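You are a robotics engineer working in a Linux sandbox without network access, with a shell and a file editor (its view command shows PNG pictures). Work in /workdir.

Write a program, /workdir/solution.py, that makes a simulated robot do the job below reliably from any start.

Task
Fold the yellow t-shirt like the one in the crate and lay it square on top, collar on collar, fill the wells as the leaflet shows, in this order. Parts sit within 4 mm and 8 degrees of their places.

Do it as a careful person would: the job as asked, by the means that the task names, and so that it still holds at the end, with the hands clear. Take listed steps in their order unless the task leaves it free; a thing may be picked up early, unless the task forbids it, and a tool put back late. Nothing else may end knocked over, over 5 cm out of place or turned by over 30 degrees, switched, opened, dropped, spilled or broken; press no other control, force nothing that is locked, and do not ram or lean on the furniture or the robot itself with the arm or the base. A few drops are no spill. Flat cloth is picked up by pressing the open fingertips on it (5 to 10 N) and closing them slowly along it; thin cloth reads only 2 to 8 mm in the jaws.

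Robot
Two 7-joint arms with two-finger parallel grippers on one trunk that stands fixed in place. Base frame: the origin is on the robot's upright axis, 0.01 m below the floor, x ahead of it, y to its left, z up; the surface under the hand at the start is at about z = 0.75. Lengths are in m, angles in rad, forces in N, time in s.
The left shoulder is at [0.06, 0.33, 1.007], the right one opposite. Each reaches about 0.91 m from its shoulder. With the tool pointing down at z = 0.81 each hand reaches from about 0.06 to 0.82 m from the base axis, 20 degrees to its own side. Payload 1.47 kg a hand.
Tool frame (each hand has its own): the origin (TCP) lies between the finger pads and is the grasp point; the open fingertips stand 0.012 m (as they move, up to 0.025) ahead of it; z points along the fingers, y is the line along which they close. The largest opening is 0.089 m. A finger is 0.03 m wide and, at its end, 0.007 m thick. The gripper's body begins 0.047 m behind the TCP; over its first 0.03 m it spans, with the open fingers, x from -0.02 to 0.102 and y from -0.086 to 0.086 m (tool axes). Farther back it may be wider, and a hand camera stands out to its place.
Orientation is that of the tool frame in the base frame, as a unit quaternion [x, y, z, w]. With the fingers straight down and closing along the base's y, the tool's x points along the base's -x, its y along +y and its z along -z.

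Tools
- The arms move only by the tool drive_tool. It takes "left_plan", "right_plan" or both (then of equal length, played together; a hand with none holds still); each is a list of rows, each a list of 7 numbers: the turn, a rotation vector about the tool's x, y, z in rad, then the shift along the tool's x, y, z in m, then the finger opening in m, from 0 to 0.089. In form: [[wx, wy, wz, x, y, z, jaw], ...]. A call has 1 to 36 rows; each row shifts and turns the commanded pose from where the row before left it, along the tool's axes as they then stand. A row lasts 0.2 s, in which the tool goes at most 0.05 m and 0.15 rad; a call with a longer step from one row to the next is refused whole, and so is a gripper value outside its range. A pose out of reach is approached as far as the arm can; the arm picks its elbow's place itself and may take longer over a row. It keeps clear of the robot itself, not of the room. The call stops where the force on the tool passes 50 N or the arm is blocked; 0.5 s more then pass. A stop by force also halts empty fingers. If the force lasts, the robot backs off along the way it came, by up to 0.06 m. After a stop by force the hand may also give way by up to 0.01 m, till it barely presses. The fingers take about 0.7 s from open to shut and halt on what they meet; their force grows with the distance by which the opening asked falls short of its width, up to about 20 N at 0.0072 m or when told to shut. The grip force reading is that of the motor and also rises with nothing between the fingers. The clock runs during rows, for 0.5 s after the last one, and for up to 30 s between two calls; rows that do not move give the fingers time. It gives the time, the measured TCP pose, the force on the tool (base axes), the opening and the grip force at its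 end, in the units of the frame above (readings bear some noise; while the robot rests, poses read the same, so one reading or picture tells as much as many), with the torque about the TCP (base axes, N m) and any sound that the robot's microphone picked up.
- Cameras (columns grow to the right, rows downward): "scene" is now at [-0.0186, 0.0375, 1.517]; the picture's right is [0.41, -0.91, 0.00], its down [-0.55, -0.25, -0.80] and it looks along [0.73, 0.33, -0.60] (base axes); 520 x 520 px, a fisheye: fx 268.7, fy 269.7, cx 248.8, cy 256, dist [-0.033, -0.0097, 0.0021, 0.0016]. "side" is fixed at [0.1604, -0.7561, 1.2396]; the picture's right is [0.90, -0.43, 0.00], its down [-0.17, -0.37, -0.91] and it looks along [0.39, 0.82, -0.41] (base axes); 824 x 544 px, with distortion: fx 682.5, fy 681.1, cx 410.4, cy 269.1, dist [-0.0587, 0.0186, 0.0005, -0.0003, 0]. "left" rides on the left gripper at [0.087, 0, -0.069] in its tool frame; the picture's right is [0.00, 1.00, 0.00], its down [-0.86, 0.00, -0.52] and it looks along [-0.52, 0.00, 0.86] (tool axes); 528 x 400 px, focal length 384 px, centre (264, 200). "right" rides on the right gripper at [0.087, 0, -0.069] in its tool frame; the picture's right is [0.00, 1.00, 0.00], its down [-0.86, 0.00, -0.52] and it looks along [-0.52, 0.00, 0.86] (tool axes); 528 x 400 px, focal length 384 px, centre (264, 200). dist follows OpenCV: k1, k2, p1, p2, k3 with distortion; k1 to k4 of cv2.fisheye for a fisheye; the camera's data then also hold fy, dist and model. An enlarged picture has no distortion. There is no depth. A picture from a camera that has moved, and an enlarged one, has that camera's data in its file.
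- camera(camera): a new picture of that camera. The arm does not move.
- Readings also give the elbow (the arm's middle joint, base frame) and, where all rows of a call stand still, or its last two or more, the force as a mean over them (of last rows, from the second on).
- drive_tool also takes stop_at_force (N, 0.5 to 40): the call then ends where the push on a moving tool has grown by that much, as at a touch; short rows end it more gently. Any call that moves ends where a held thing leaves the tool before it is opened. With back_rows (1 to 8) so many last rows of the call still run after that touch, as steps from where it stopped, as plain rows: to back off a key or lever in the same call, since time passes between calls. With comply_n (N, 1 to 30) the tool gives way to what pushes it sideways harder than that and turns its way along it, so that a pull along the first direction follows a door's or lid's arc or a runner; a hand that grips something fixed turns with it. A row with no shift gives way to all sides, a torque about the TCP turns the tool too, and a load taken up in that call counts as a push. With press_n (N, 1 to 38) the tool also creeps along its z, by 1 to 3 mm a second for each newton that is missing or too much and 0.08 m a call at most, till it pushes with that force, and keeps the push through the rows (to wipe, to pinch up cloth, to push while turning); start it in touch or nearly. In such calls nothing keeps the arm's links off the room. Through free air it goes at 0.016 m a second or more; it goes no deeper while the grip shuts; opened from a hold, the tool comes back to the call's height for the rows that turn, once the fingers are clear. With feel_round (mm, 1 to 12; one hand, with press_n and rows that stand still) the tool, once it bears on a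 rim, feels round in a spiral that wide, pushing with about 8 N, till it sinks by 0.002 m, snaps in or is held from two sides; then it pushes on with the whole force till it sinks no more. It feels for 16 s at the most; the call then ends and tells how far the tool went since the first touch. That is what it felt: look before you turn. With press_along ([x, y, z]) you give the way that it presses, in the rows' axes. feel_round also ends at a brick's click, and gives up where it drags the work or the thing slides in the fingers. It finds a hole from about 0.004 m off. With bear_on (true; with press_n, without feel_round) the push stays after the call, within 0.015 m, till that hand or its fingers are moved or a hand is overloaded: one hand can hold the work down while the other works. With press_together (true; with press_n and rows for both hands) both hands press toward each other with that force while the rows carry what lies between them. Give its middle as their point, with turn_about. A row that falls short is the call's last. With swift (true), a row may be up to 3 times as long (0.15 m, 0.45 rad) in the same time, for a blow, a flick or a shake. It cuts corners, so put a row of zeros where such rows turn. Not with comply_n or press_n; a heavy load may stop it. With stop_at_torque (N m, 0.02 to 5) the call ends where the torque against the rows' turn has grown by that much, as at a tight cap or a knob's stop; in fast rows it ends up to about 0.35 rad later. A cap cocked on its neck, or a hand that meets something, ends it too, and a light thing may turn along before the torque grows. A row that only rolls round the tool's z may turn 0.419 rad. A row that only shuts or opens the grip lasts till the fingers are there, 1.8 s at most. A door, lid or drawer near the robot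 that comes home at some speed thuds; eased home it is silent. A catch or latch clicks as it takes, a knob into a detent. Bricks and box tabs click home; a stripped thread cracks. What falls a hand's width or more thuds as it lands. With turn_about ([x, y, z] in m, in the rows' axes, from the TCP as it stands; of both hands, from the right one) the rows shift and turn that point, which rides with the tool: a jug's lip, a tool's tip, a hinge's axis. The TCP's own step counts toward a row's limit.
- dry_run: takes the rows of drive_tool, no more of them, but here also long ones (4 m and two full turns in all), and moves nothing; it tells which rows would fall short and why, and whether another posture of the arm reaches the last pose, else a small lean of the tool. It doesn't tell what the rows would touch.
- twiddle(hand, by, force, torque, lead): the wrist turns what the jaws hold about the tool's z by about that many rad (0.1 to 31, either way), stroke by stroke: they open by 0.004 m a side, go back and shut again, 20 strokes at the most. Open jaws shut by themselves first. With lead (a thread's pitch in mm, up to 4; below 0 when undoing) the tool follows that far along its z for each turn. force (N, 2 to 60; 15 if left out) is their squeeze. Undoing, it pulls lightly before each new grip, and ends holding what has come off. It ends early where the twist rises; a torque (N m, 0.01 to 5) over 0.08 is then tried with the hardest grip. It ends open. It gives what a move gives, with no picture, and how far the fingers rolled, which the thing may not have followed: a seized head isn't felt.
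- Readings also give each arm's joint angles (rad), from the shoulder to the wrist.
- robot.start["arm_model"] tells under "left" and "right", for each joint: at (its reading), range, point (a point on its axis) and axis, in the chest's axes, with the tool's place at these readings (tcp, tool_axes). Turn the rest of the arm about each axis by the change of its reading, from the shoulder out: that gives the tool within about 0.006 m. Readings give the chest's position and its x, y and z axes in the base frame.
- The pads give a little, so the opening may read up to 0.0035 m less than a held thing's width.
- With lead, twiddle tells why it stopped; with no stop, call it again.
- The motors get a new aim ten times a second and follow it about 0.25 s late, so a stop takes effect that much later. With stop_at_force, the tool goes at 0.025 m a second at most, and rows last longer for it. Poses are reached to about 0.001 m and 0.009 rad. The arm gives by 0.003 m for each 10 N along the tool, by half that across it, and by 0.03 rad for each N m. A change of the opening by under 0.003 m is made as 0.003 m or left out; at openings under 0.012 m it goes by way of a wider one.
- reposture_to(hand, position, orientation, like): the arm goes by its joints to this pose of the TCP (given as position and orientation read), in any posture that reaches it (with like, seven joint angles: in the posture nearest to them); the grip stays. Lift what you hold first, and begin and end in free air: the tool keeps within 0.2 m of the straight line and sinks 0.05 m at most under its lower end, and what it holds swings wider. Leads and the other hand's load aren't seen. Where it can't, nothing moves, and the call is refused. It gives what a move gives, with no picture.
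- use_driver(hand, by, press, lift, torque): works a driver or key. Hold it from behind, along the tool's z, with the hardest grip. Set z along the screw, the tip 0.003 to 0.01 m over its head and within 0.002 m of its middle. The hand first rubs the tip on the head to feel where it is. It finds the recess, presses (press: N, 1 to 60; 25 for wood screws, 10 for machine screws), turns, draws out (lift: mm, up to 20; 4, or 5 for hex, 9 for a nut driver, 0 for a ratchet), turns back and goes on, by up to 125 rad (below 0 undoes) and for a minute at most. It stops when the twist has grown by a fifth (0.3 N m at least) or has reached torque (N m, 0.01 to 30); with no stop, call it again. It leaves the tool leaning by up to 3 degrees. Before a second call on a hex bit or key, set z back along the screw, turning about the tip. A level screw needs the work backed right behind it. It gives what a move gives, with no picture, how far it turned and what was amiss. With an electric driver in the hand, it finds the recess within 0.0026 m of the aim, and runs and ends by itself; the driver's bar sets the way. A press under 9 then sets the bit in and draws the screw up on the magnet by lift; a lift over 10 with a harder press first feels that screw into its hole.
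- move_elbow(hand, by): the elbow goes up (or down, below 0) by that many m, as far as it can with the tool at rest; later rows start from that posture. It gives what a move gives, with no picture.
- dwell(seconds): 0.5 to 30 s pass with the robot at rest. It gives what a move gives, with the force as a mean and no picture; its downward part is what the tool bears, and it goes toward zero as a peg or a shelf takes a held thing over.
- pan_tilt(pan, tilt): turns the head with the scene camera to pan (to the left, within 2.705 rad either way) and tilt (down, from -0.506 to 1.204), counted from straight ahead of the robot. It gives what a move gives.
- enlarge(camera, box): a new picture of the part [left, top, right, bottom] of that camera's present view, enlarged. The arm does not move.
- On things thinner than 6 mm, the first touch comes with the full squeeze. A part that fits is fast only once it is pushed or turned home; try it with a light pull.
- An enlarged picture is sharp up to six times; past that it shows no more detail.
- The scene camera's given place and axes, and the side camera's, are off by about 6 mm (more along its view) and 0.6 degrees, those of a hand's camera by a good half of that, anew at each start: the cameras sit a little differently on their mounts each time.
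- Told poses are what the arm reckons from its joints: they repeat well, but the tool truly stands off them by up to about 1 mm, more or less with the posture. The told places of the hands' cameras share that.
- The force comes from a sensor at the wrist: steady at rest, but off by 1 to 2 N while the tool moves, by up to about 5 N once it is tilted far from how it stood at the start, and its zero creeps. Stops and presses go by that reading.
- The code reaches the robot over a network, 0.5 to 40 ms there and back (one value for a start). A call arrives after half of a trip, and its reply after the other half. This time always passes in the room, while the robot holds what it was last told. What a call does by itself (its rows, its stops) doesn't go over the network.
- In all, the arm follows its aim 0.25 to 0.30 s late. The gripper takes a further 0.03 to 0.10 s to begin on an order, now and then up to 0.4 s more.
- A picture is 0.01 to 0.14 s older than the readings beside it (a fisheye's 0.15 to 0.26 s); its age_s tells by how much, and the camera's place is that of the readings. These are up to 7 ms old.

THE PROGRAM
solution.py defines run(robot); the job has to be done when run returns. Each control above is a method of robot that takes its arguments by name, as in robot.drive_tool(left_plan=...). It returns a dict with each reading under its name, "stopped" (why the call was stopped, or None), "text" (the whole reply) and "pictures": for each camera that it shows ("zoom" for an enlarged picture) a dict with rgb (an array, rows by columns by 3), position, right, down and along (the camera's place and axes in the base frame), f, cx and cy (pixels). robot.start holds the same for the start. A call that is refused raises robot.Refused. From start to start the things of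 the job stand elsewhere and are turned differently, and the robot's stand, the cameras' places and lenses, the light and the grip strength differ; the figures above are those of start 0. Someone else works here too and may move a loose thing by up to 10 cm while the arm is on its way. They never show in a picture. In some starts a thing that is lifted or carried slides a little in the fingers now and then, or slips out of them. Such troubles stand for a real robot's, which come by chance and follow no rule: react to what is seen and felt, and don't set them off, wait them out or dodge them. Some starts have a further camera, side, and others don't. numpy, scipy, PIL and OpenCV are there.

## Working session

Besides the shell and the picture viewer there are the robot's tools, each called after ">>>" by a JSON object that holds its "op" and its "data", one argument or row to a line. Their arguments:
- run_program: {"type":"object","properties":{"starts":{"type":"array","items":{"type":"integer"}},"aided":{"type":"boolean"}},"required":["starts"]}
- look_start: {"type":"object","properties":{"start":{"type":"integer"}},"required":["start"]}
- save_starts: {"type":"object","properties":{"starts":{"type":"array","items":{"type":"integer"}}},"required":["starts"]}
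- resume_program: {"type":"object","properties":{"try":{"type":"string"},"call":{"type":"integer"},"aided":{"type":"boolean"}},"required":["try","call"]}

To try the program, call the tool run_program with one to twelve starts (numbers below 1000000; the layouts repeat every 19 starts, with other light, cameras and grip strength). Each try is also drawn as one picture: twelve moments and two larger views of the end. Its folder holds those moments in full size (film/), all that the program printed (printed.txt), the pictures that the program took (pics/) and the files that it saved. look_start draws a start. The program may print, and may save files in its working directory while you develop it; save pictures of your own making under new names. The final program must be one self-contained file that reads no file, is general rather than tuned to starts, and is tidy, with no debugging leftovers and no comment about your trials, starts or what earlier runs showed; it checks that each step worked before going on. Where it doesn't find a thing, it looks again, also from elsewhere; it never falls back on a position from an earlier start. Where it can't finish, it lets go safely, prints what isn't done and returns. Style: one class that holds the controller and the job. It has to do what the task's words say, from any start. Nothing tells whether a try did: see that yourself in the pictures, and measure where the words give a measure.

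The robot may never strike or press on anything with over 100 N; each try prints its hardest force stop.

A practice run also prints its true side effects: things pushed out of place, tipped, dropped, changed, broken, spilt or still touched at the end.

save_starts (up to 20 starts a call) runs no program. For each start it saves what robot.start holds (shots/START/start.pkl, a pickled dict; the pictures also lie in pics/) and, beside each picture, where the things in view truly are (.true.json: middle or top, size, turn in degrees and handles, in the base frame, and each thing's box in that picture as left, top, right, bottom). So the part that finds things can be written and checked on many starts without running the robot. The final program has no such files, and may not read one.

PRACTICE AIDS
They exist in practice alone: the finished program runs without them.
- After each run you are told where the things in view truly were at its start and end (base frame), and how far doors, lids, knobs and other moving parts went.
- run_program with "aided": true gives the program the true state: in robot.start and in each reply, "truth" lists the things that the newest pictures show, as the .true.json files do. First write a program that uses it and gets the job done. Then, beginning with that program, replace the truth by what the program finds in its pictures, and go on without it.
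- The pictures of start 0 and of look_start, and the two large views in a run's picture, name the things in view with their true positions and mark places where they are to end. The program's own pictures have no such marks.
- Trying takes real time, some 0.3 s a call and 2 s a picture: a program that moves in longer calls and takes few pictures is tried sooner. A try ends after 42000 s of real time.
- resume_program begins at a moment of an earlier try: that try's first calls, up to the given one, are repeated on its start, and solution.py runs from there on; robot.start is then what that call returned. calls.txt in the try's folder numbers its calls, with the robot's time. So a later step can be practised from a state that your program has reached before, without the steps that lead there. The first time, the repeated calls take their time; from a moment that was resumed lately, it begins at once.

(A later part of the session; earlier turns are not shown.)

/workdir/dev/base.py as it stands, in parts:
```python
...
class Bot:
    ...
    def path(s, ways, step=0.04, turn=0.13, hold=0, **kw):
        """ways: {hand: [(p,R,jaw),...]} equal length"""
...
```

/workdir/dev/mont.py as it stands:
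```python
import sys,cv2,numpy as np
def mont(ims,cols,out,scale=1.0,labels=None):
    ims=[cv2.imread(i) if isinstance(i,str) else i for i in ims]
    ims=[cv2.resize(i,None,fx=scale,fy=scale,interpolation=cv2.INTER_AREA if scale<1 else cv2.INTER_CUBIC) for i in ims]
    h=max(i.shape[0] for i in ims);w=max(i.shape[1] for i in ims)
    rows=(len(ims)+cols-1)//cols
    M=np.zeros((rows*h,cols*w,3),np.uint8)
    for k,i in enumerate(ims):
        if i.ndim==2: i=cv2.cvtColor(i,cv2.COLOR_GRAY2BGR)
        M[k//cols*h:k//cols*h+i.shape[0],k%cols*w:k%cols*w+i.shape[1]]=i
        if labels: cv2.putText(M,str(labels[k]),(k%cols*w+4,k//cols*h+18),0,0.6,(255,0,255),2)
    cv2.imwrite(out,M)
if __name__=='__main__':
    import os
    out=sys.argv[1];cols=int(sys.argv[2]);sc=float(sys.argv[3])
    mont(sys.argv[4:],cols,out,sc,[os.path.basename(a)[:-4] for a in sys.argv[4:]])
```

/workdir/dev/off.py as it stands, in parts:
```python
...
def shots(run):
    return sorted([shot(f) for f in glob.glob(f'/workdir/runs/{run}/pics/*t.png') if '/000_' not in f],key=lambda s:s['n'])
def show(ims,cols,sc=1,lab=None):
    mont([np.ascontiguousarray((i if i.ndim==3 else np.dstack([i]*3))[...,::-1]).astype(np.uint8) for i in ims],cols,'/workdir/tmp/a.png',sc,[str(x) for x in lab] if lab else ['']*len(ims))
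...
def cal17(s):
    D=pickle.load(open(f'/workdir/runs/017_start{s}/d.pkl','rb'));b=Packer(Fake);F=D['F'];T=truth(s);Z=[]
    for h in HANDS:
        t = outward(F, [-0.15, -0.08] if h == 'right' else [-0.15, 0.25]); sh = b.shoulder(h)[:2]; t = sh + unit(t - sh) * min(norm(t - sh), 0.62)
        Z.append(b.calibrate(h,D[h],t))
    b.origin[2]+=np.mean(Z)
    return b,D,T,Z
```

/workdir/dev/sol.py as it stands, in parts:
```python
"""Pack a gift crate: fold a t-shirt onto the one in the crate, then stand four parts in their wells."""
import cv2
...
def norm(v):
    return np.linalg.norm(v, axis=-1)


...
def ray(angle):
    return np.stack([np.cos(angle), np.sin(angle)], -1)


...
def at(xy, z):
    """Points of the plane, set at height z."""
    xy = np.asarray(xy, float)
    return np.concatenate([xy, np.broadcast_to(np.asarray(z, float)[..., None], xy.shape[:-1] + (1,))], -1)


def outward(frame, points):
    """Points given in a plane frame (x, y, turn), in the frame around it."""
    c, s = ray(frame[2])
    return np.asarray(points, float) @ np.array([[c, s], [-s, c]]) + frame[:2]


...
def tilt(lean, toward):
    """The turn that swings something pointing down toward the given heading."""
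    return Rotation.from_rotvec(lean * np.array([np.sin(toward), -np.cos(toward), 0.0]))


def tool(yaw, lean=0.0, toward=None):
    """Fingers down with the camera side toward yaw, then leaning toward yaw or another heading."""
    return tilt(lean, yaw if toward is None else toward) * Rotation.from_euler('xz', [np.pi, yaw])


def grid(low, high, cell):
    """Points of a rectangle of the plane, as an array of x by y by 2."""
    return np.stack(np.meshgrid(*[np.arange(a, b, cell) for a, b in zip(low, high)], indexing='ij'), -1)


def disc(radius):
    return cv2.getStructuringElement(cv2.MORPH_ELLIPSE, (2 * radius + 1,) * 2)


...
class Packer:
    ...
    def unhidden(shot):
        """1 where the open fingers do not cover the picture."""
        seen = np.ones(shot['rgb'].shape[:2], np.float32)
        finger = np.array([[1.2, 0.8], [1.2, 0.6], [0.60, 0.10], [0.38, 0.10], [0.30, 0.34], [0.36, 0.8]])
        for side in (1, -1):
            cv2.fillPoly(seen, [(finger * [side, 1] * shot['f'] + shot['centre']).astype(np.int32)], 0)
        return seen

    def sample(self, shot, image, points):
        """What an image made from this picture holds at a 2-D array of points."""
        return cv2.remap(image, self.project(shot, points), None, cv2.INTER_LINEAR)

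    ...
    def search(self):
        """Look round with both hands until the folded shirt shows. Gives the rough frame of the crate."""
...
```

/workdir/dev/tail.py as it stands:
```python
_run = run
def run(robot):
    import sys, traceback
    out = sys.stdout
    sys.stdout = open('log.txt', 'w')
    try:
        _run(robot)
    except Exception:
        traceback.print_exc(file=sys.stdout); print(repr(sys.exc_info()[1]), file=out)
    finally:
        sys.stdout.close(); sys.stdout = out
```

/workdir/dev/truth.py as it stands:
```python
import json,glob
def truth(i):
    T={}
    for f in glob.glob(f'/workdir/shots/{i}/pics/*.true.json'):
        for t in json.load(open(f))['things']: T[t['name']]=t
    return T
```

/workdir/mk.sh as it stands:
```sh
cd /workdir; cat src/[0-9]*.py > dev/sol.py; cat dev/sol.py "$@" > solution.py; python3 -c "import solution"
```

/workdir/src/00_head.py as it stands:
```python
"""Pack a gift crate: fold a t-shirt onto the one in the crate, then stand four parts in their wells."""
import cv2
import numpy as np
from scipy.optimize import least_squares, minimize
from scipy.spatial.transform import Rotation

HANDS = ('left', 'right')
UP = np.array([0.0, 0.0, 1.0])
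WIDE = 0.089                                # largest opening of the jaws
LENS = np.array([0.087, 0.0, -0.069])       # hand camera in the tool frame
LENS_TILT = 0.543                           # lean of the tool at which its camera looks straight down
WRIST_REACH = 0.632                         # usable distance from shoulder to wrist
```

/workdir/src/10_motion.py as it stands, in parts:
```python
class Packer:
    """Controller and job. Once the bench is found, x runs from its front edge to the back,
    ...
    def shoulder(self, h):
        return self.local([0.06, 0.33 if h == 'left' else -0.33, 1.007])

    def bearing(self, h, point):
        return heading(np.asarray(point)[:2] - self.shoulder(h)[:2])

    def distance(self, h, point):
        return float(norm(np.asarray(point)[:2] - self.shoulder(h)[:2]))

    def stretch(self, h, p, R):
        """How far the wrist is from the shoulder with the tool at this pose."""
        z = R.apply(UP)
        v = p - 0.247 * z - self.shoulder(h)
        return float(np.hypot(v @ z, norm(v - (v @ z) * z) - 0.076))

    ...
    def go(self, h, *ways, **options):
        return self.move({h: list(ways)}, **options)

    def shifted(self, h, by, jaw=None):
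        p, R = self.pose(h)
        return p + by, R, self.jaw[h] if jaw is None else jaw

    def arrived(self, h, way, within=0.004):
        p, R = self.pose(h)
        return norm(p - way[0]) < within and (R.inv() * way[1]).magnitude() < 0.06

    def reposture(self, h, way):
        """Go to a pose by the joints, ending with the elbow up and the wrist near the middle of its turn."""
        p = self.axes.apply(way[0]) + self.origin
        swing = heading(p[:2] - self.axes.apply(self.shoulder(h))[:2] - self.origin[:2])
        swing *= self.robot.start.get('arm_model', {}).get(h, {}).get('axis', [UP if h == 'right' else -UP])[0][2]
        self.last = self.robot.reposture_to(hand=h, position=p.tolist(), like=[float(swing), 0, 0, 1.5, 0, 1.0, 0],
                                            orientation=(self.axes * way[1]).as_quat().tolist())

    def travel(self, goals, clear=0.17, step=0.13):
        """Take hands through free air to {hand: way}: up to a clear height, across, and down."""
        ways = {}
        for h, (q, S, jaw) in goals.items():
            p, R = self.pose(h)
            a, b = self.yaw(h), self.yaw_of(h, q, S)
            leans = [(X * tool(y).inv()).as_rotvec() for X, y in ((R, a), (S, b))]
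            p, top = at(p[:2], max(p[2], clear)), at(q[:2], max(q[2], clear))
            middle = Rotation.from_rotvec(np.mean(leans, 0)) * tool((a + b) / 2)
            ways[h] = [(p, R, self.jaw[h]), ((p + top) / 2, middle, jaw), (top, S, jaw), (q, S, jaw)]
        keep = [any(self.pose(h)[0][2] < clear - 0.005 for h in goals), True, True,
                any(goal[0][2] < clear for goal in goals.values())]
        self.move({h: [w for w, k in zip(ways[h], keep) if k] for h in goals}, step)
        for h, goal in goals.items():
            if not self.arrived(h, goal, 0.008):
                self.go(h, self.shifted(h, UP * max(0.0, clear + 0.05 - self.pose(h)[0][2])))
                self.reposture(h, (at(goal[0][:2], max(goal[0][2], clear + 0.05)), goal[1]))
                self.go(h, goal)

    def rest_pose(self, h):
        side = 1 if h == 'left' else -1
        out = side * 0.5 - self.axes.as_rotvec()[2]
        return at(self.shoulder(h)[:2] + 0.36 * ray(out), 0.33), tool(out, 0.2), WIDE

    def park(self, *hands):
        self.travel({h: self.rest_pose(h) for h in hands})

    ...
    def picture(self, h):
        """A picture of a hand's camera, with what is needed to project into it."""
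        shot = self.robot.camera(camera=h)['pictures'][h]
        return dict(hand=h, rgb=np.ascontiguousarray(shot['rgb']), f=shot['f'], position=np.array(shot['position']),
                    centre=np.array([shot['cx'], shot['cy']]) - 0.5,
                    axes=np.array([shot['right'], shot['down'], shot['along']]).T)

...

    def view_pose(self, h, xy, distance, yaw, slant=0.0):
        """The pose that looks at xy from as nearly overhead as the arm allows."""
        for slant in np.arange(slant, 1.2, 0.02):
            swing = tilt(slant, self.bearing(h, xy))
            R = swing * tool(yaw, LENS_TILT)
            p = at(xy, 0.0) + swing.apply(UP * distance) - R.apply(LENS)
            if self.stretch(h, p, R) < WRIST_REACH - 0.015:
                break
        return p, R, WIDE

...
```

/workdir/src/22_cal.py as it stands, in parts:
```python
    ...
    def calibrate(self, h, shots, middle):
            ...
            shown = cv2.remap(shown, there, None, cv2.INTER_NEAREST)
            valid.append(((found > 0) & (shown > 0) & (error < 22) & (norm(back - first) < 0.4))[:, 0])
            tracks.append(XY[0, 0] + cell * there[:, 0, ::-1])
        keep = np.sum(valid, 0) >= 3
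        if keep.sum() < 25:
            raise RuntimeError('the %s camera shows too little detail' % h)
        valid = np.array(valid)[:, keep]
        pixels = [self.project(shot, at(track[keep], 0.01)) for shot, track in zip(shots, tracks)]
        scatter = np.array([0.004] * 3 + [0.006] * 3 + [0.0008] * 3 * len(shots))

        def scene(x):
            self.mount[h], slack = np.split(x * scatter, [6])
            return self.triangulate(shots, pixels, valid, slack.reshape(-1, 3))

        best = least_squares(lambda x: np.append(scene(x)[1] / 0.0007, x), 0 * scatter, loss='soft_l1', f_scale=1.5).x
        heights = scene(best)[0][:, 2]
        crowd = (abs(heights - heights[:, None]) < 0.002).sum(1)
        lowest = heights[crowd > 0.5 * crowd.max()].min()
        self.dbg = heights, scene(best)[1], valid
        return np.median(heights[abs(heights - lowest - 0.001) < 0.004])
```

View /workdir/tmp/a.png

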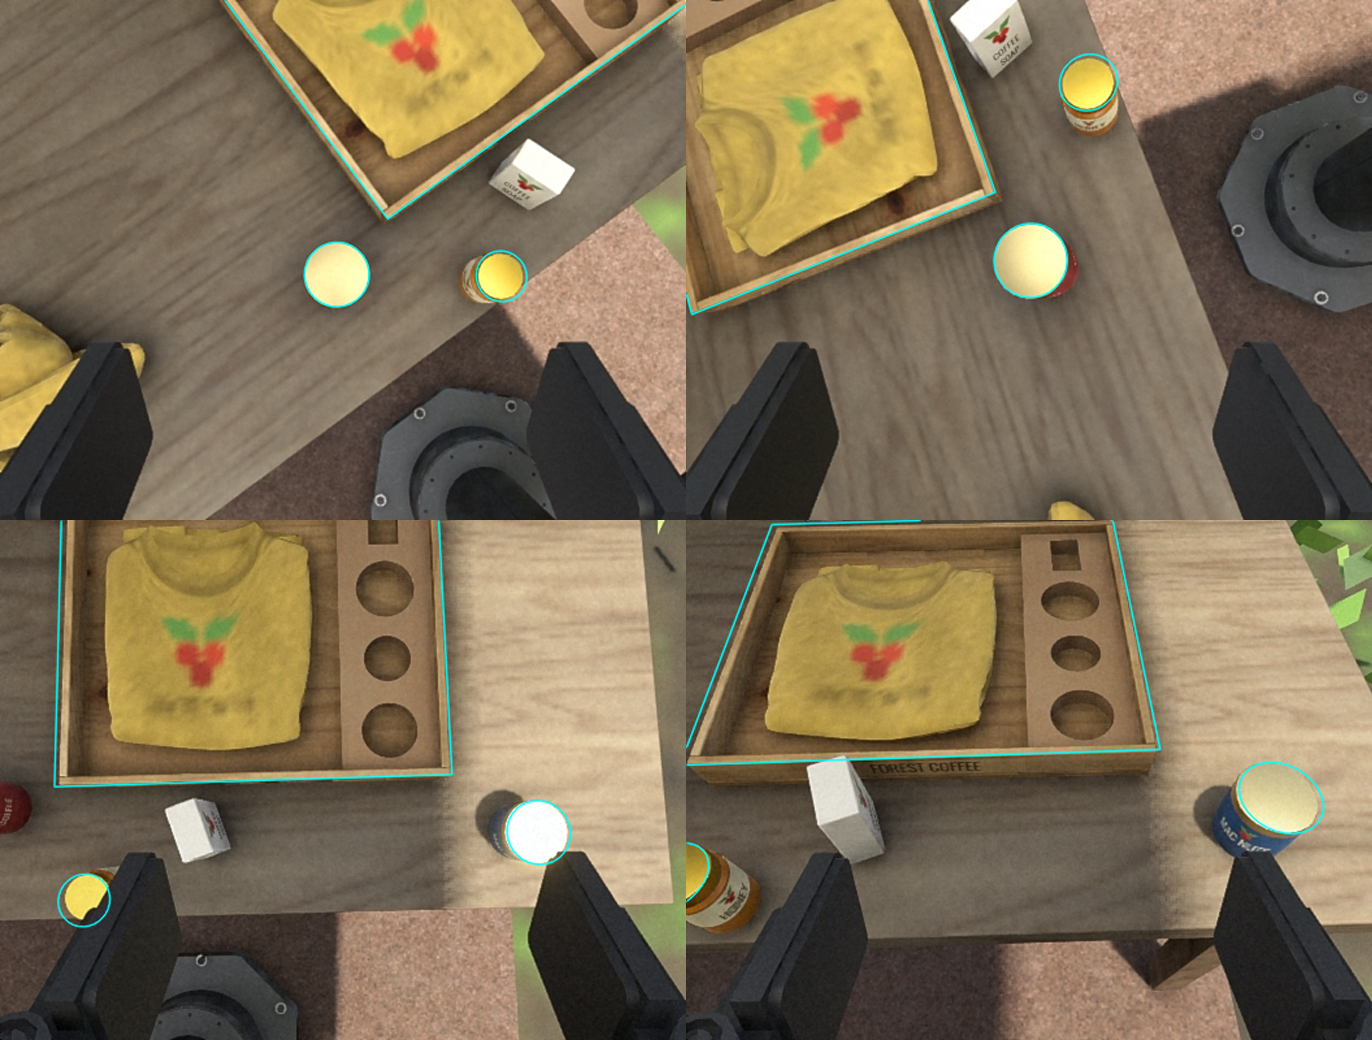

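```bash
cd /workdir && cat > src/24_fit.py <<'E'

    def edge_map(self, shots, XY, z):
        """The edges that the pictures show at height z, as vectors at twice their angle."""
        total, count = 0.0, 0.0
        for shot in shots:
            image = np.log(self.sample(shot, shot['rgb'].astype(np.float32), at(XY, z)) + 25)
            image = cv2.GaussianBlur(image, (0, 0), 0.8)
            slope = (np.gradient(image, axis=0) + 1j * np.gradient(image, axis=1)) / (1000 * norm(XY[1, 0] - XY[0, 0]))
            edge = (slope ** 2).mean(-1)
            seen = cv2.erode(self.sample(shot, self.unhidden(shot), at(XY, z)), disc(3)) > 0.99
            total = total + seen * edge / (abs(edge) + 0.06 * np.sqrt(abs(edge)) + 1e-9)
            count = count + seen
        return total / np.maximum(count, 1)

    def match(self, shots, outline, z, guess, span, turns=(0.0,), cell=0.001):
        """The frame near guess in which a level outline at height z lies best on edges, and how well (0 to 1)."""
        points, normals = outline
        reach = norm(points).max() + span + 0.01
        XY = grid(guess[:2] - reach, guess[:2] + reach, cell)
        edges = self.edge_map(shots, XY, z)
        edges = np.dstack([edges.real, edges.imag]).astype(np.float32)

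        def scores(places, turn):
            index = (places[:, None] + outward(np.array([0, 0, turn]), points) - XY[0, 0]) / cell
            found = cv2.remap(edges, index[..., ::-1].astype(np.float32), None, cv2.INTER_CUBIC)
            return (found * ray(2 * (normals + turn))).sum(-1).mean(-1)

        best, turns = np.array(guess, float), np.asarray(turns)
        for step in (max(cell, span / 40), cell / 2, cell / 8):
            places = grid(best[:2] - span, best[:2] + span, step).reshape(-1, 2)
            table = np.array([scores(places, best[2] + turn) for turn in turns])
            i, j = np.unravel_index(table.argmax(), table.shape)
            best, span = np.array([*places[j], best[2] + turns[i]]), 1.5 * step
            turns = np.linspace(-1, 1, 7) * (turns[1] - turns[0]) if len(turns) > 1 else turns
        return best, table.max()
E
cat > src/06_shapes.py <<'E'
def outline(*shapes):
    """Points and normals' headings along circles (x, y, diameter) and rectangles (x, y, length, width)."""
    points, normals = [], []
    for x, y, *size in shapes:
        if len(size) == 1:
            angles = np.linspace(0, 2 * np.pi, 48, endpoint=False)
            points.append([x, y] + size[0] / 2 * ray(angles))
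        else:
            angles = np.repeat(np.arange(4) * np.pi / 2, 12)
            along = np.tile(np.linspace(-0.88, 0.88, 12), 4)[:, None] * ray(angles + np.pi / 2)
            points.append([x, y] + (ray(angles) + along) * size / 2)
        normals.append(angles)
    return np.concatenate(points), np.concatenate(normals)


E
cat > tmp/v.py <<'E'
import sys;sys.path.insert(0,'dev')
from off import *
def sc(b,shots,ol,z,F):
    XY=grid(F[:2]-0.28,F[:2]+0.28,0.0008);e=b.edge_map(shots,XY,z);e=np.dstack([e.real,e.imag]).astype(np.float32)
    def f(shapes,F):
        p,n=outline(*shapes);i=(outward(F,p)-XY[0,0])/0.0008
        return (cv2.remap(e,i[None,:,::-1].astype(np.float32),None,cv2.INTER_CUBIC)[0]*ray(2*(n+F[2]))).sum(-1).mean()
    return f
def opt(f,x,st):
    best=None
    for k in range(12):
        x0=x+(k>0)*np.random.randn(len(x))*st
        r=minimize(lambda y:-f(y),x0,method='Nelder-Mead',options=dict(initial_simplex=x0+np.vstack([0*x,np.diag(st*np.ones(len(x)))]),xatol=5e-5,fatol=1e-3))
        if best is None or r.fun<best.fun:best=r
    return best.x,-best.fun
for s in (2,6,7,10):
    b,D,T,Z=cal17(s);c=T['gift crate'];S=D['right']+D['wells']
    F=np.array([*c['centre'][:2],np.radians(c['yaw']+90)])
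    R=[]
    for z in (0.032,0.034,0.036,0.038):
        f=sc(b,S,None,z,F)
        R.append((*opt(lambda x:f([(0,0,x[3],x[4]),(0,0,x[3]-.016,x[4]-.016)],F+x[:3]),np.array([0,0,0,.31,.37]),0.004),z))
    x,q,z=max(R,key=lambda r:r[1]);print(s,'rim',x,round(q,2),z);G=F+x[:3]
    R=[]
    for z in (0.024,0.026,0.028,0.03):
        f=sc(b,S,None,z,F)
        R.append(([opt(lambda x:f([x],G),np.array(w),0.002) for w in [(-.106,-.131,.054),(-.034,-.131,.046),(.037,-.131,.058),(.11,-.131,.052,.03)]],z))
    W,z=max(R,key=lambda r:sum(w[1] for w in r[0]));print('  ',z,*[w[0] for w in W])
E
python3 tmp/v.py
```

```text
2 rim [ 0.0008 -0.0003  0.0021  0.3102  0.3717] 0.71 0.038
   0.028 [-0.108  -0.131   0.0539] [-0.0358 -0.131   0.0458] [ 0.0363 -0.1308  0.058 ] [ 0.1093 -0.131   0.0517  0.0298]
6 rim [ 0.0005 -0.0013 -0.0064  0.3124  0.3724] 0.65 0.034
   0.026 [-0.1091 -0.1303  0.0542] [-0.0367 -0.1305  0.0461] [ 0.0354 -0.1305  0.0582] [ 0.1088 -0.1304  0.0525  0.0294]
7 rim [-0.0001  0.      0.005   0.3113  0.3716] 0.72 0.036
   0.026 [-0.1084 -0.1304  0.0539] [-0.0359 -0.1305  0.046 ] [ 0.0364 -0.1304  0.0584] [ 0.1099 -0.1305  0.0525  0.0302]
10 rim [-0.0003 -0.0013 -0.0073  0.3076  0.3676] 0.71 0.032
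   0.024 [-0.107  -0.1295  0.0535] [-0.036  -0.1296  0.0454] [ 0.0351 -0.1294  0.0574] [ 0.1071 -0.1293  0.0516  0.0296]
```

```bash
cd /workdir && python3 - <<'E'
s=open('src/22_cal.py').read()
s=s.replace("[0.004] * 3 + [0.006] * 3 +","[0.003, 0.003, 0.007] + [0.006] * 3 +")
s=s.replace("        self.dbg = heights, scene(best)[1], valid\n","")
open('src/22_cal.py','w').write(s)
s=open('src/10_motion.py').read()
a=s.index("    def view_pose")
s=s[:a]+'''    def view_pose(self, h, point, distance, yaw, slant):
        """The pose that looks at a point from as near to this slant as the arm allows."""
        for slant in sorted(np.arange(-0.3, 1.2, 0.02), key=lambda s: abs(s - slant)):
            swing = tilt(slant, self.bearing(h, point))
            R = swing * tool(yaw, LENS_TILT)
            p = point + swing.apply(UP * distance) - R.apply(LENS)
            ahead = (p - R.apply(UP * WRIST) - self.shoulder(h))[:2] @ ray(self.bearing(h, point))
            if ahead > 0.16 and self.stretch(h, p, R) < WRIST_REACH - 0.015:
                break
        return p, R, WIDE

    def look(self, h, xy, distance, turn=0.0, slant=0.0, z=0.0):
        """Take a picture of a place, the camera's side turned by so much from straight away from the shoulder."""
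        way = self.view_pose(h, at(xy, z), distance, self.bearing(h, xy) + turn, slant)
        self.travel({h: way}, exact=False)
        self.go(h, self.shifted(h, 0))
        return self.picture(h)

    def nearer(self, xy):
        return min(HANDS, key=lambda h: self.distance(h, xy))
'''
s=s.replace("0.247 * z","WRIST * z")
s=s.replace("def travel(self, goals, clear=0.17, step=0.13):","def travel(self, goals, clear=0.17, step=0.13, exact=True):")
s=s.replace("            if not self.arrived(h, goal, 0.008):","            if exact and not self.arrived(h, goal, 0.008):")
open('src/10_motion.py','w').write(s)
s=open('src/00_head.py').read()
s=s.replace("WRIST_REACH =","WRIST = 0.247                               # from the wrist to the TCP\nWRIST_REACH =")
open('src/00_head.py','w').write(s)
E
cat > dev/d1.py <<'E'

def run(robot):
    import pickle
    b = Packer(robot); D = {}
    for h in HANDS: b.reposture(h, b.rest_pose(h))
    F = D['F'] = b.search()
    b.origin[:2] = outward(F, [-0.28, 0.185]); b.axes = Rotation.from_euler('z', F[2])
    for h in HANDS:
        t = D['t' + h] = np.array([0.16, np.clip(b.shoulder(h)[1], -0.27, 0.3)])
        D[h] = [b.look(h, t + o, d, y, s) for o, d, y, s in (((0, 0), 0.58, 0, 0), ((0, 0.13), 0.45, 1.4, 0.1), ((0, 0), 0.3, 1.4, 0), ((0.1, 0), 0.45, 0, 0.45), ((0, 0), 0.3, -1.4, 0), ((0, -0.13), 0.45, -1.4, 0.1))]
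        D['sweep' + h] = [b.look(h, (0.1, y), 0.45, slant=0.3) for y in (-0.45, -0.25, -0.05, 0.15) if b.nearer((0.1, y)) == h]
        if h == 'left': D['heap'] = [b.look(h, (0.2, y), 0.55) for y in (0.35, 0.55)]
        b.park(h)
    pickle.dump(D, open('d.pkl', 'wb'))
E
sh mk.sh dev/d1.py dev/tail.py
```

```text
(no output)
```

>>> {"op": "run_program", "data": {
  "starts": [100,101,102,103,104,105,108,109,112,114,115,118]
}}

```text
start 100: the program ran to its end; ended at 52 s after 62 calls; force stops 0; side effects: none; picture: runs/020_start100/film.png
truly, at the start (base frame, m): yellow t-shirt middle [0.538, 0.395, 0.768], its own corners (two of the hem, then the upper outer ends) [[0.483, 0.374, 0.747], [0.511, 0.419, 0.743], [0.547, 0.361, 0.743], [0.542, 0.541, 0.749]], the middle of its top edge [0.58, 0.431, 0.743], 21% lying open; coffee tin middle [0.506, -0.328, 0.789], turned 65.0 degrees; honey jar middle [0.484, -0.128, 0.774], turned -164.0 degrees; nut tin middle [0.595, -0.529, 0.769], turned 84.0 degrees; soap carton middle [0.477, -0.244, 0.776], turned -68.0 degrees; gift crate middle [0.713, -0.282, 0.759], turned -87.0 degrees; folded yellow t-shirt middle [0.708, -0.233, 0.76], turned -88.0 degrees
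truly, at the end (base frame, m): yellow t-shirt middle [0.538, 0.395, 0.768], its own corners (two of the hem, then the upper outer ends) [[0.483, 0.374, 0.747], [0.511, 0.419, 0.743], [0.547, 0.361, 0.743], [0.542, 0.541, 0.749]], the middle of its top edge [0.58, 0.431, 0.743], 21% lying open; coffee tin middle [0.506, -0.328, 0.789], turned 65.0 degrees; honey jar middle [0.484, -0.128, 0.774], turned -164.0 degrees; nut tin middle [0.595, -0.529, 0.769], turned 84.0 degrees; soap carton middle [0.477, -0.244, 0.776], turned -68.0 degrees

start 101: the program ran to its end; ended at 60 s after 62 calls; force stops 0; side effects: none; picture: runs/020_start101/film.png
truly, at the start (base frame, m): yellow t-shirt middle [0.707, 0.258, 0.766], its own corners (two of the hem, then the upper outer ends) [[0.65, 0.239, 0.745], [0.679, 0.284, 0.741], [0.714, 0.224, 0.741], [0.714, 0.404, 0.747]], the middle of its top edge [0.749, 0.294, 0.741], 20% lying open; coffee tin middle [0.548, -0.483, 0.787], turned -23.0 degrees; honey jar middle [0.667, -0.151, 0.772], turned -42.0 degrees; nut tin middle [0.555, -0.688, 0.767], turned 153.0 degrees; soap carton middle [0.566, -0.401, 0.774], turned -131.0 degrees
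truly, at the end (base frame, m): yellow t-shirt middle [0.707, 0.258, 0.766], its own corners (two of the hem, then the upper outer ends) [[0.65, 0.239, 0.745], [0.679, 0.284, 0.741], [0.714, 0.224, 0.741], [0.714, 0.404, 0.747]], the middle of its top edge [0.749, 0.294, 0.741], 20% lying open; coffee tin middle [0.548, -0.483, 0.787], turned -23.0 degrees; honey jar middle [0.667, -0.151, 0.772], turned -42.0 degrees; nut tin middle [0.555, -0.688, 0.767], turned 153.0 degrees; soap carton middle [0.566, -0.401, 0.774], turned -131.0 degrees

start 102: the program ran to its end; ended at 39 s after 30 calls; force stops 0; side effects: none; picture: runs/020_start102/film.png
truly, at the start (base frame, m): yellow t-shirt middle [0.672, 0.414, 0.776], its own corners (two of the hem, then the upper outer ends) [[0.614, 0.402, 0.756], [0.648, 0.443, 0.752], [0.676, 0.38, 0.751], [0.697, 0.558, 0.757]], the middle of its top edge [0.718, 0.445, 0.752], 20% lying open; coffee tin middle [0.489, -0.328, 0.797], turned -93.0 degrees; honey jar middle [0.54, 0.057, 0.782], turned 136.0 degrees; nut tin middle [0.514, -0.475, 0.778], turned -77.0 degrees; soap carton middle [0.506, -0.25, 0.785], turned 104.0 degrees; folded yellow t-shirt middle [0.714, -0.161, 0.768], turned -88.0 degrees; gift crate middle [0.719, -0.21, 0.768], turned -88.0 degrees
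truly, at the end (base frame, m): yellow t-shirt middle [0.672, 0.414, 0.776], its own corners (two of the hem, then the upper outer ends) [[0.614, 0.402, 0.756], [0.648, 0.443, 0.752], [0.676, 0.38, 0.751], [0.697, 0.558, 0.757]], the middle of its top edge [0.718, 0.445, 0.752], 20% lying open; coffee tin middle [0.489, -0.328, 0.797], turned -93.0 degrees; honey jar middle [0.54, 0.057, 0.782], turned 136.0 degrees; nut tin middle [0.514, -0.475, 0.778], turned -77.0 degrees; soap carton middle [0.506, -0.25, 0.785], turned 104.0 degrees
RuntimeError('the crate is nowhere in sight')

start 103: the program ran to its end; ended at 59 s after 62 calls; force stops 0; side effects: none; picture: runs/020_start103/film.png
truly, at the start (base frame, m): yellow t-shirt middle [0.677, 0.432, 0.772], its own corners (two of the hem, then the upper outer ends) [[0.619, 0.421, 0.751], [0.654, 0.462, 0.747], [0.68, 0.398, 0.747], [0.706, 0.576, 0.753]], the middle of its top edge [0.724, 0.462, 0.747], 20% lying open; coffee tin middle [0.507, -0.034, 0.793], turned 165.0 degrees; honey jar middle [0.474, -0.312, 0.778], turned 176.0 degrees; nut tin middle [0.489, -0.451, 0.774], turned 61.0 degrees; soap carton middle [0.504, -0.11, 0.781], turned -134.0 degrees; folded yellow t-shirt middle [0.704, -0.153, 0.764], turned -92.0 degrees; gift crate middle [0.706, -0.203, 0.764], turned -91.0 degrees
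truly, at the end (base frame, m): yellow t-shirt middle [0.677, 0.432, 0.772], its own corners (two of the hem, then the upper outer ends) [[0.619, 0.421, 0.751], [0.654, 0.462, 0.747], [0.68, 0.398, 0.747], [0.706, 0.576, 0.753]], the middle of its top edge [0.724, 0.462, 0.747], 20% lying open; coffee tin middle [0.507, -0.034, 0.793], turned 165.0 degrees; honey jar middle [0.474, -0.312, 0.778], turned 176.0 degrees; nut tin middle [0.489, -0.451, 0.774], turned 61.0 degrees; soap carton middle [0.504, -0.11, 0.781], turned -134.0 degrees

start 104: the program ran to its end; ended at 64 s after 62 calls; force stops 0; side effects: none; picture: runs/020_start104/film.png
truly, at the start (base frame, m): yellow t-shirt middle [0.637, 0.626, 0.763], its own corners (two of the hem, then the upper outer ends) [[0.583, 0.601, 0.742], [0.608, 0.649, 0.738], [0.648, 0.593, 0.737], [0.632, 0.772, 0.743]], the middle of its top edge [0.676, 0.665, 0.738], 21% lying open; coffee tin middle [0.424, -0.133, 0.784], turned 98.0 degrees; honey jar middle [0.449, 0.153, 0.769], turned 46.0 degrees; nut tin middle [0.531, -0.368, 0.764], turned -81.0 degrees; soap carton middle [0.481, 0.053, 0.771], turned 53.0 degrees; gift crate middle [0.679, -0.071, 0.754], turned -93.0 degrees; folded yellow t-shirt middle [0.679, -0.022, 0.755], turned -93.0 degrees
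truly, at the end (base frame, m): yellow t-shirt middle [0.637, 0.626, 0.763], its own corners (two of the hem, then the upper outer ends) [[0.583, 0.601, 0.742], [0.608, 0.649, 0.738], [0.648, 0.593, 0.737], [0.632, 0.772, 0.743]], the middle of its top edge [0.676, 0.665, 0.738], 21% lying open; coffee tin middle [0.424, -0.133, 0.784], turned 98.0 degrees; honey jar middle [0.449, 0.153, 0.769], turned 46.0 degrees; nut tin middle [0.531, -0.368, 0.764], turned -81.0 degrees; soap carton middle [0.481, 0.053, 0.771], turned 53.0 degrees

start 105: the program ran to its end; ended at 64 s after 62 calls; force stops 0; side effects: none; picture: runs/020_start105/film.png
truly, at the start (base frame, m): yellow t-shirt middle [0.598, 0.34, 0.763], its own corners (two of the hem, then the upper outer ends) [[0.54, 0.328, 0.743], [0.575, 0.369, 0.739], [0.601, 0.306, 0.738], [0.625, 0.484, 0.744]], the middle of its top edge [0.645, 0.37, 0.739], 20% lying open; coffee tin middle [0.541, 0.022, 0.784], turned 136.0 degrees; honey jar middle [0.464, -0.098, 0.769], turned 161.0 degrees; nut tin middle [0.53, -0.49, 0.765], turned -131.0 degrees; soap carton middle [0.524, -0.183, 0.772], turned 22.0 degrees; folded yellow t-shirt middle [0.722, -0.176, 0.755], turned -88.0 degrees; gift crate middle [0.727, -0.225, 0.755], turned -87.0 degrees
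truly, at the end (base frame, m): yellow t-shirt middle [0.598, 0.34, 0.763], its own corners (two of the hem, then the upper outer ends) [[0.54, 0.328, 0.743], [0.575, 0.369, 0.739], [0.601, 0.306, 0.738], [0.625, 0.484, 0.744]], the middle of its top edge [0.645, 0.37, 0.739], 20% lying open; coffee tin middle [0.541, 0.022, 0.784], turned 136.0 degrees; honey jar middle [0.464, -0.098, 0.769], turned 161.0 degrees; nut tin middle [0.53, -0.49, 0.765], turned -131.0 degrees; soap carton middle [0.524, -0.183, 0.772], turned 22.0 degrees

start 108: the program ran to its end; ended at 63 s after 62 calls; force stops 0; side effects: none; picture: runs/020_start108/film.png
truly, at the start (base frame, m): yellow t-shirt middle [0.67, 0.317, 0.761], its own corners (two of the hem, then the upper outer ends) [[0.611, 0.313, 0.74], [0.65, 0.349, 0.736], [0.669, 0.282, 0.735], [0.715, 0.456, 0.741]], the middle of its top edge [0.72, 0.341, 0.736], 21% lying open; coffee tin middle [0.466, -0.247, 0.782], turned -179.0 degrees; honey jar middle [0.444, -0.131, 0.767], turned -75.0 degrees; nut tin middle [0.41, -0.386, 0.762], turned -109.0 degrees; soap carton middle [0.461, -0.025, 0.769], turned 100.0 degrees; folded yellow t-shirt middle [0.664, -0.228, 0.753], turned -96.0 degrees; gift crate middle [0.663, -0.278, 0.752], turned -95.0 degrees
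truly, at the end (base frame, m): yellow t-shirt middle [0.67, 0.317, 0.761], its own corners (two of the hem, then the upper outer ends) [[0.611, 0.313, 0.74], [0.65, 0.349, 0.736], [0.669, 0.282, 0.735], [0.715, 0.456, 0.741]], the middle of its top edge [0.72, 0.341, 0.736], 21% lying open; coffee tin middle [0.466, -0.247, 0.782], turned -179.0 degrees; honey jar middle [0.444, -0.131, 0.767], turned -75.0 degrees; nut tin middle [0.41, -0.386, 0.762], turned -109.0 degrees; soap carton middle [0.461, -0.025, 0.769], turned 100.0 degrees

start 109: the program ran to its end; ended at 55 s after 62 calls; force stops 0; side effects: none; picture: runs/020_start109/film.png
truly, at the start (base frame, m): yellow t-shirt middle [0.624, 0.377, 0.768], its own corners (two of the hem, then the upper outer ends) [[0.581, 0.337, 0.747], [0.589, 0.39, 0.743], [0.645, 0.349, 0.742], [0.572, 0.514, 0.748]], the middle of its top edge [0.648, 0.427, 0.743], 20% lying open; coffee tin middle [0.472, -0.267, 0.789], turned 8.0 degrees; honey jar middle [0.559, 0.149, 0.774], turned 93.0 degrees; nut tin middle [0.564, -0.444, 0.769], turned 86.0 degrees; soap carton middle [0.476, -0.149, 0.776], turned 85.0 degrees; folded yellow t-shirt middle [0.709, -0.148, 0.76], turned -93.0 degrees; gift crate middle [0.71, -0.198, 0.759], turned -92.0 degrees
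truly, at the end (base frame, m): yellow t-shirt middle [0.624, 0.377, 0.768], its own corners (two of the hem, then the upper outer ends) [[0.581, 0.337, 0.747], [0.589, 0.39, 0.743], [0.645, 0.349, 0.742], [0.572, 0.514, 0.748]], the middle of its top edge [0.648, 0.427, 0.743], 20% lying open; coffee tin middle [0.472, -0.267, 0.789], turned 8.0 degrees; honey jar middle [0.559, 0.149, 0.774], turned 93.0 degrees; nut tin middle [0.564, -0.444, 0.769], turned 86.0 degrees; soap carton middle [0.476, -0.149, 0.776], turned 85.0 degrees

start 112: the program ran to its end; ended at 42 s after 30 calls; force stops 0; side effects: none; picture: runs/020_start112/film.png
truly, at the start (base frame, m): yellow t-shirt middle [0.63, 0.654, 0.77], its own corners (two of the hem, then the upper outer ends) [[0.571, 0.647, 0.749], [0.609, 0.685, 0.745], [0.63, 0.619, 0.745], [0.669, 0.795, 0.751]], the middle of its top edge [0.679, 0.68, 0.745], 20% lying open; coffee tin middle [0.498, -0.072, 0.791], turned 155.0 degrees; honey jar middle [0.585, 0.289, 0.776], turned 122.0 degrees; nut tin middle [0.47, 0.091, 0.772], turned 50.0 degrees; soap carton middle [0.568, -0.242, 0.779], turned 159.0 degrees; gift crate middle [0.703, 0.005, 0.762], turned -88.0 degrees; folded yellow t-shirt middle [0.698, 0.055, 0.762], turned -88.0 degrees
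truly, at the end (base frame, m): yellow t-shirt middle [0.63, 0.654, 0.77], its own corners (two of the hem, then the upper outer ends) [[0.571, 0.647, 0.749], [0.609, 0.685, 0.745], [0.63, 0.619, 0.745], [0.669, 0.795, 0.751]], the middle of its top edge [0.679, 0.68, 0.745], 20% lying open; coffee tin middle [0.498, -0.072, 0.791], turned 155.0 degrees; honey jar middle [0.585, 0.289, 0.776], turned 122.0 degrees; nut tin middle [0.47, 0.091, 0.772], turned 50.0 degrees; soap carton middle [0.568, -0.242, 0.779], turned 159.0 degrees
RuntimeError('the crate is nowhere in sight')

start 114: the program ran to its end; ended at 64 s after 62 calls; force stops 0; side effects: none; picture: runs/020_start114/film.png
truly, at the start (base frame, m): yellow t-shirt middle [0.575, 0.616, 0.77], its own corners (two of the hem, then the upper outer ends) [[0.525, 0.582, 0.749], [0.542, 0.634, 0.745], [0.591, 0.585, 0.745], [0.545, 0.759, 0.751]], the middle of its top edge [0.607, 0.661, 0.745], 21% lying open; coffee tin middle [0.451, -0.128, 0.791], turned -78.0 degrees; honey jar middle [0.466, 0.19, 0.776], turned 127.0 degrees; nut tin middle [0.476, -0.235, 0.771], turned -69.0 degrees; soap carton middle [0.588, -0.361, 0.778], turned -87.0 degrees; gift crate middle [0.676, -0.042, 0.761], turned -85.0 degrees; folded yellow t-shirt middle [0.669, 0.007, 0.762], turned -85.0 degrees
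truly, at the end (base frame, m): yellow t-shirt middle [0.575, 0.616, 0.77], its own corners (two of the hem, then the upper outer ends) [[0.525, 0.582, 0.749], [0.542, 0.634, 0.745], [0.591, 0.585, 0.745], [0.545, 0.759, 0.751]], the middle of its top edge [0.607, 0.661, 0.745], 21% lying open; coffee tin middle [0.451, -0.128, 0.791], turned -78.0 degrees; honey jar middle [0.466, 0.19, 0.776], turned 127.0 degrees; nut tin middle [0.476, -0.235, 0.771], turned -69.0 degrees; soap carton middle [0.588, -0.361, 0.778], turned -87.0 degrees

start 115: the program ran to its end; ended at 57 s after 62 calls; force stops 0; side effects: none; picture: runs/020_start115/film.png
truly, at the start (base frame, m): yellow t-shirt middle [0.558, 0.772, 0.771], its own corners (two of the hem, then the upper outer ends) [[0.511, 0.736, 0.75], [0.525, 0.788, 0.746], [0.576, 0.743, 0.745], [0.52, 0.913, 0.751]], the middle of its top edge [0.587, 0.82, 0.746], 20% lying open; coffee tin middle [0.46, 0.071, 0.792], turned -86.0 degrees; honey jar middle [0.518, 0.491, 0.777], turned -10.0 degrees; nut tin middle [0.436, -0.067, 0.772], turned 78.0 degrees; soap carton middle [0.466, 0.167, 0.779], turned -174.0 degrees; gift crate middle [0.66, 0.201, 0.762], turned -85.0 degrees; folded yellow t-shirt middle [0.653, 0.251, 0.763], turned -85.0 degrees
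truly, at the end (base frame, m): yellow t-shirt middle [0.558, 0.772, 0.771], its own corners (two of the hem, then the upper outer ends) [[0.511, 0.736, 0.75], [0.525, 0.788, 0.746], [0.576, 0.743, 0.745], [0.52, 0.913, 0.751]], the middle of its top edge [0.587, 0.82, 0.746], 20% lying open; coffee tin middle [0.46, 0.071, 0.792], turned -86.0 degrees; honey jar middle [0.518, 0.491, 0.777], turned -10.0 degrees; nut tin middle [0.436, -0.067, 0.772], turned 78.0 degrees; soap carton middle [0.466, 0.167, 0.779], turned -174.0 degrees

start 118: the program ran to its end; ended at 62 s after 69 calls; force stops 0; side effects: none; picture: runs/020_start118/film.png
truly, at the start (base frame, m): yellow t-shirt middle [0.252, 0.736, 0.772], its own corners (two of the hem, then the upper outer ends) [[0.214, 0.69, 0.751], [0.215, 0.744, 0.748], [0.276, 0.712, 0.747], [0.181, 0.864, 0.753]], the middle of its top edge [0.269, 0.789, 0.748], 20% lying open; coffee tin middle [0.815, 0.014, 0.793], turned 116.0 degrees; honey jar middle [0.475, 0.403, 0.778], turned 33.0 degrees; nut tin middle [0.612, 0.112, 0.774], turned 122.0 degrees; soap carton middle [0.434, 0.317, 0.781], turned 46.0 degrees; folded yellow t-shirt middle [0.695, 0.355, 0.764], turned -51.0 degrees; gift crate middle [0.728, 0.318, 0.764], turned -50.0 degrees
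truly, at the end (base frame, m): yellow t-shirt middle [0.252, 0.736, 0.772], its own corners (two of the hem, then the upper outer ends) [[0.214, 0.69, 0.751], [0.215, 0.744, 0.748], [0.276, 0.712, 0.747], [0.181, 0.864, 0.753]], the middle of its top edge [0.269, 0.789, 0.748], 20% lying open; coffee tin middle [0.815, 0.014, 0.793], turned 116.0 degrees; honey jar middle [0.475, 0.403, 0.778], turned 33.0 degrees; nut tin middle [0.612, 0.112, 0.774], turned 122.0 degrees; soap carton middle [0.434, 0.317, 0.781], turned 46.0 degrees
```

```bash
cd /workdir && cat > tmp/v.py <<'E'
import sys;sys.path.insert(0,'dev')
from off import *
S=[100, 101, 102, 103, 104, 105, 108, 109, 112, 114, 115, 118]
ims=[]
for s in S:
    sh=shots(f'020_start{s}')[0];ims.append(sh['rgb']);b=Packer(Fake)
    T=truth(s if s!=101 else 6);c=T['folded yellow t-shirt'];F=np.array([*c['centre'][:2],np.radians(c['yaw']+90)])
    im=b.sample(sh,sh['rgb'],at(outward(F,grid([-.09,-.08],[.06,.08],.002)),c['foot_top_z'][1]-.745)).reshape(-1,3)+4.
    m=np.median(im,0);q=im[:,0]/im[:,1]
    print(s,m,np.round([m[1]/m[0],m[2]/m[1]],2),np.round(np.percentile(q,[1,3,97,99])/(m[0]/m[1]),2))
show(ims,4,0.75,S)
E
python3 tmp/v.py
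```

```text
100 [228. 189.  93.] [0.83 0.49] [0.61 0.72 1.87 2.1 ]
101 [184. 154.  79.] [0.84 0.51] [0.62 0.72 1.92 2.11]
102 [258. 256. 167.] [0.99 0.65] [0.84 0.98 1.5  1.89]
103 [239. 204. 108.] [0.85 0.53] [0.66 0.76 1.78 2.04]
104 [248. 220. 122.] [0.89 0.55] [0.72 0.82 1.67 2.09]
105 [180. 155.  79.] [0.86 0.51] [0.61 0.72 1.88 2.12]
108 [178. 156.  85.] [0.88 0.54] [0.61 0.73 1.84 2.09]
109 [191. 166.  84.] [0.87 0.51] [0.62 0.72 1.86 2.11]
112 [259. 258. 173.] [1.   0.67] [0.89 0.97 1.34 1.57]
114 [183. 142.  65.] [0.78 0.46] [0.61 0.73 1.88 2.13]
115 [176. 156.  82.] [0.89 0.53] [0.62 0.73 1.83 2.05]
118 [145.5 131.   98.5] [0.9  0.75] [0.89 0.9  0.93 1.16]
```

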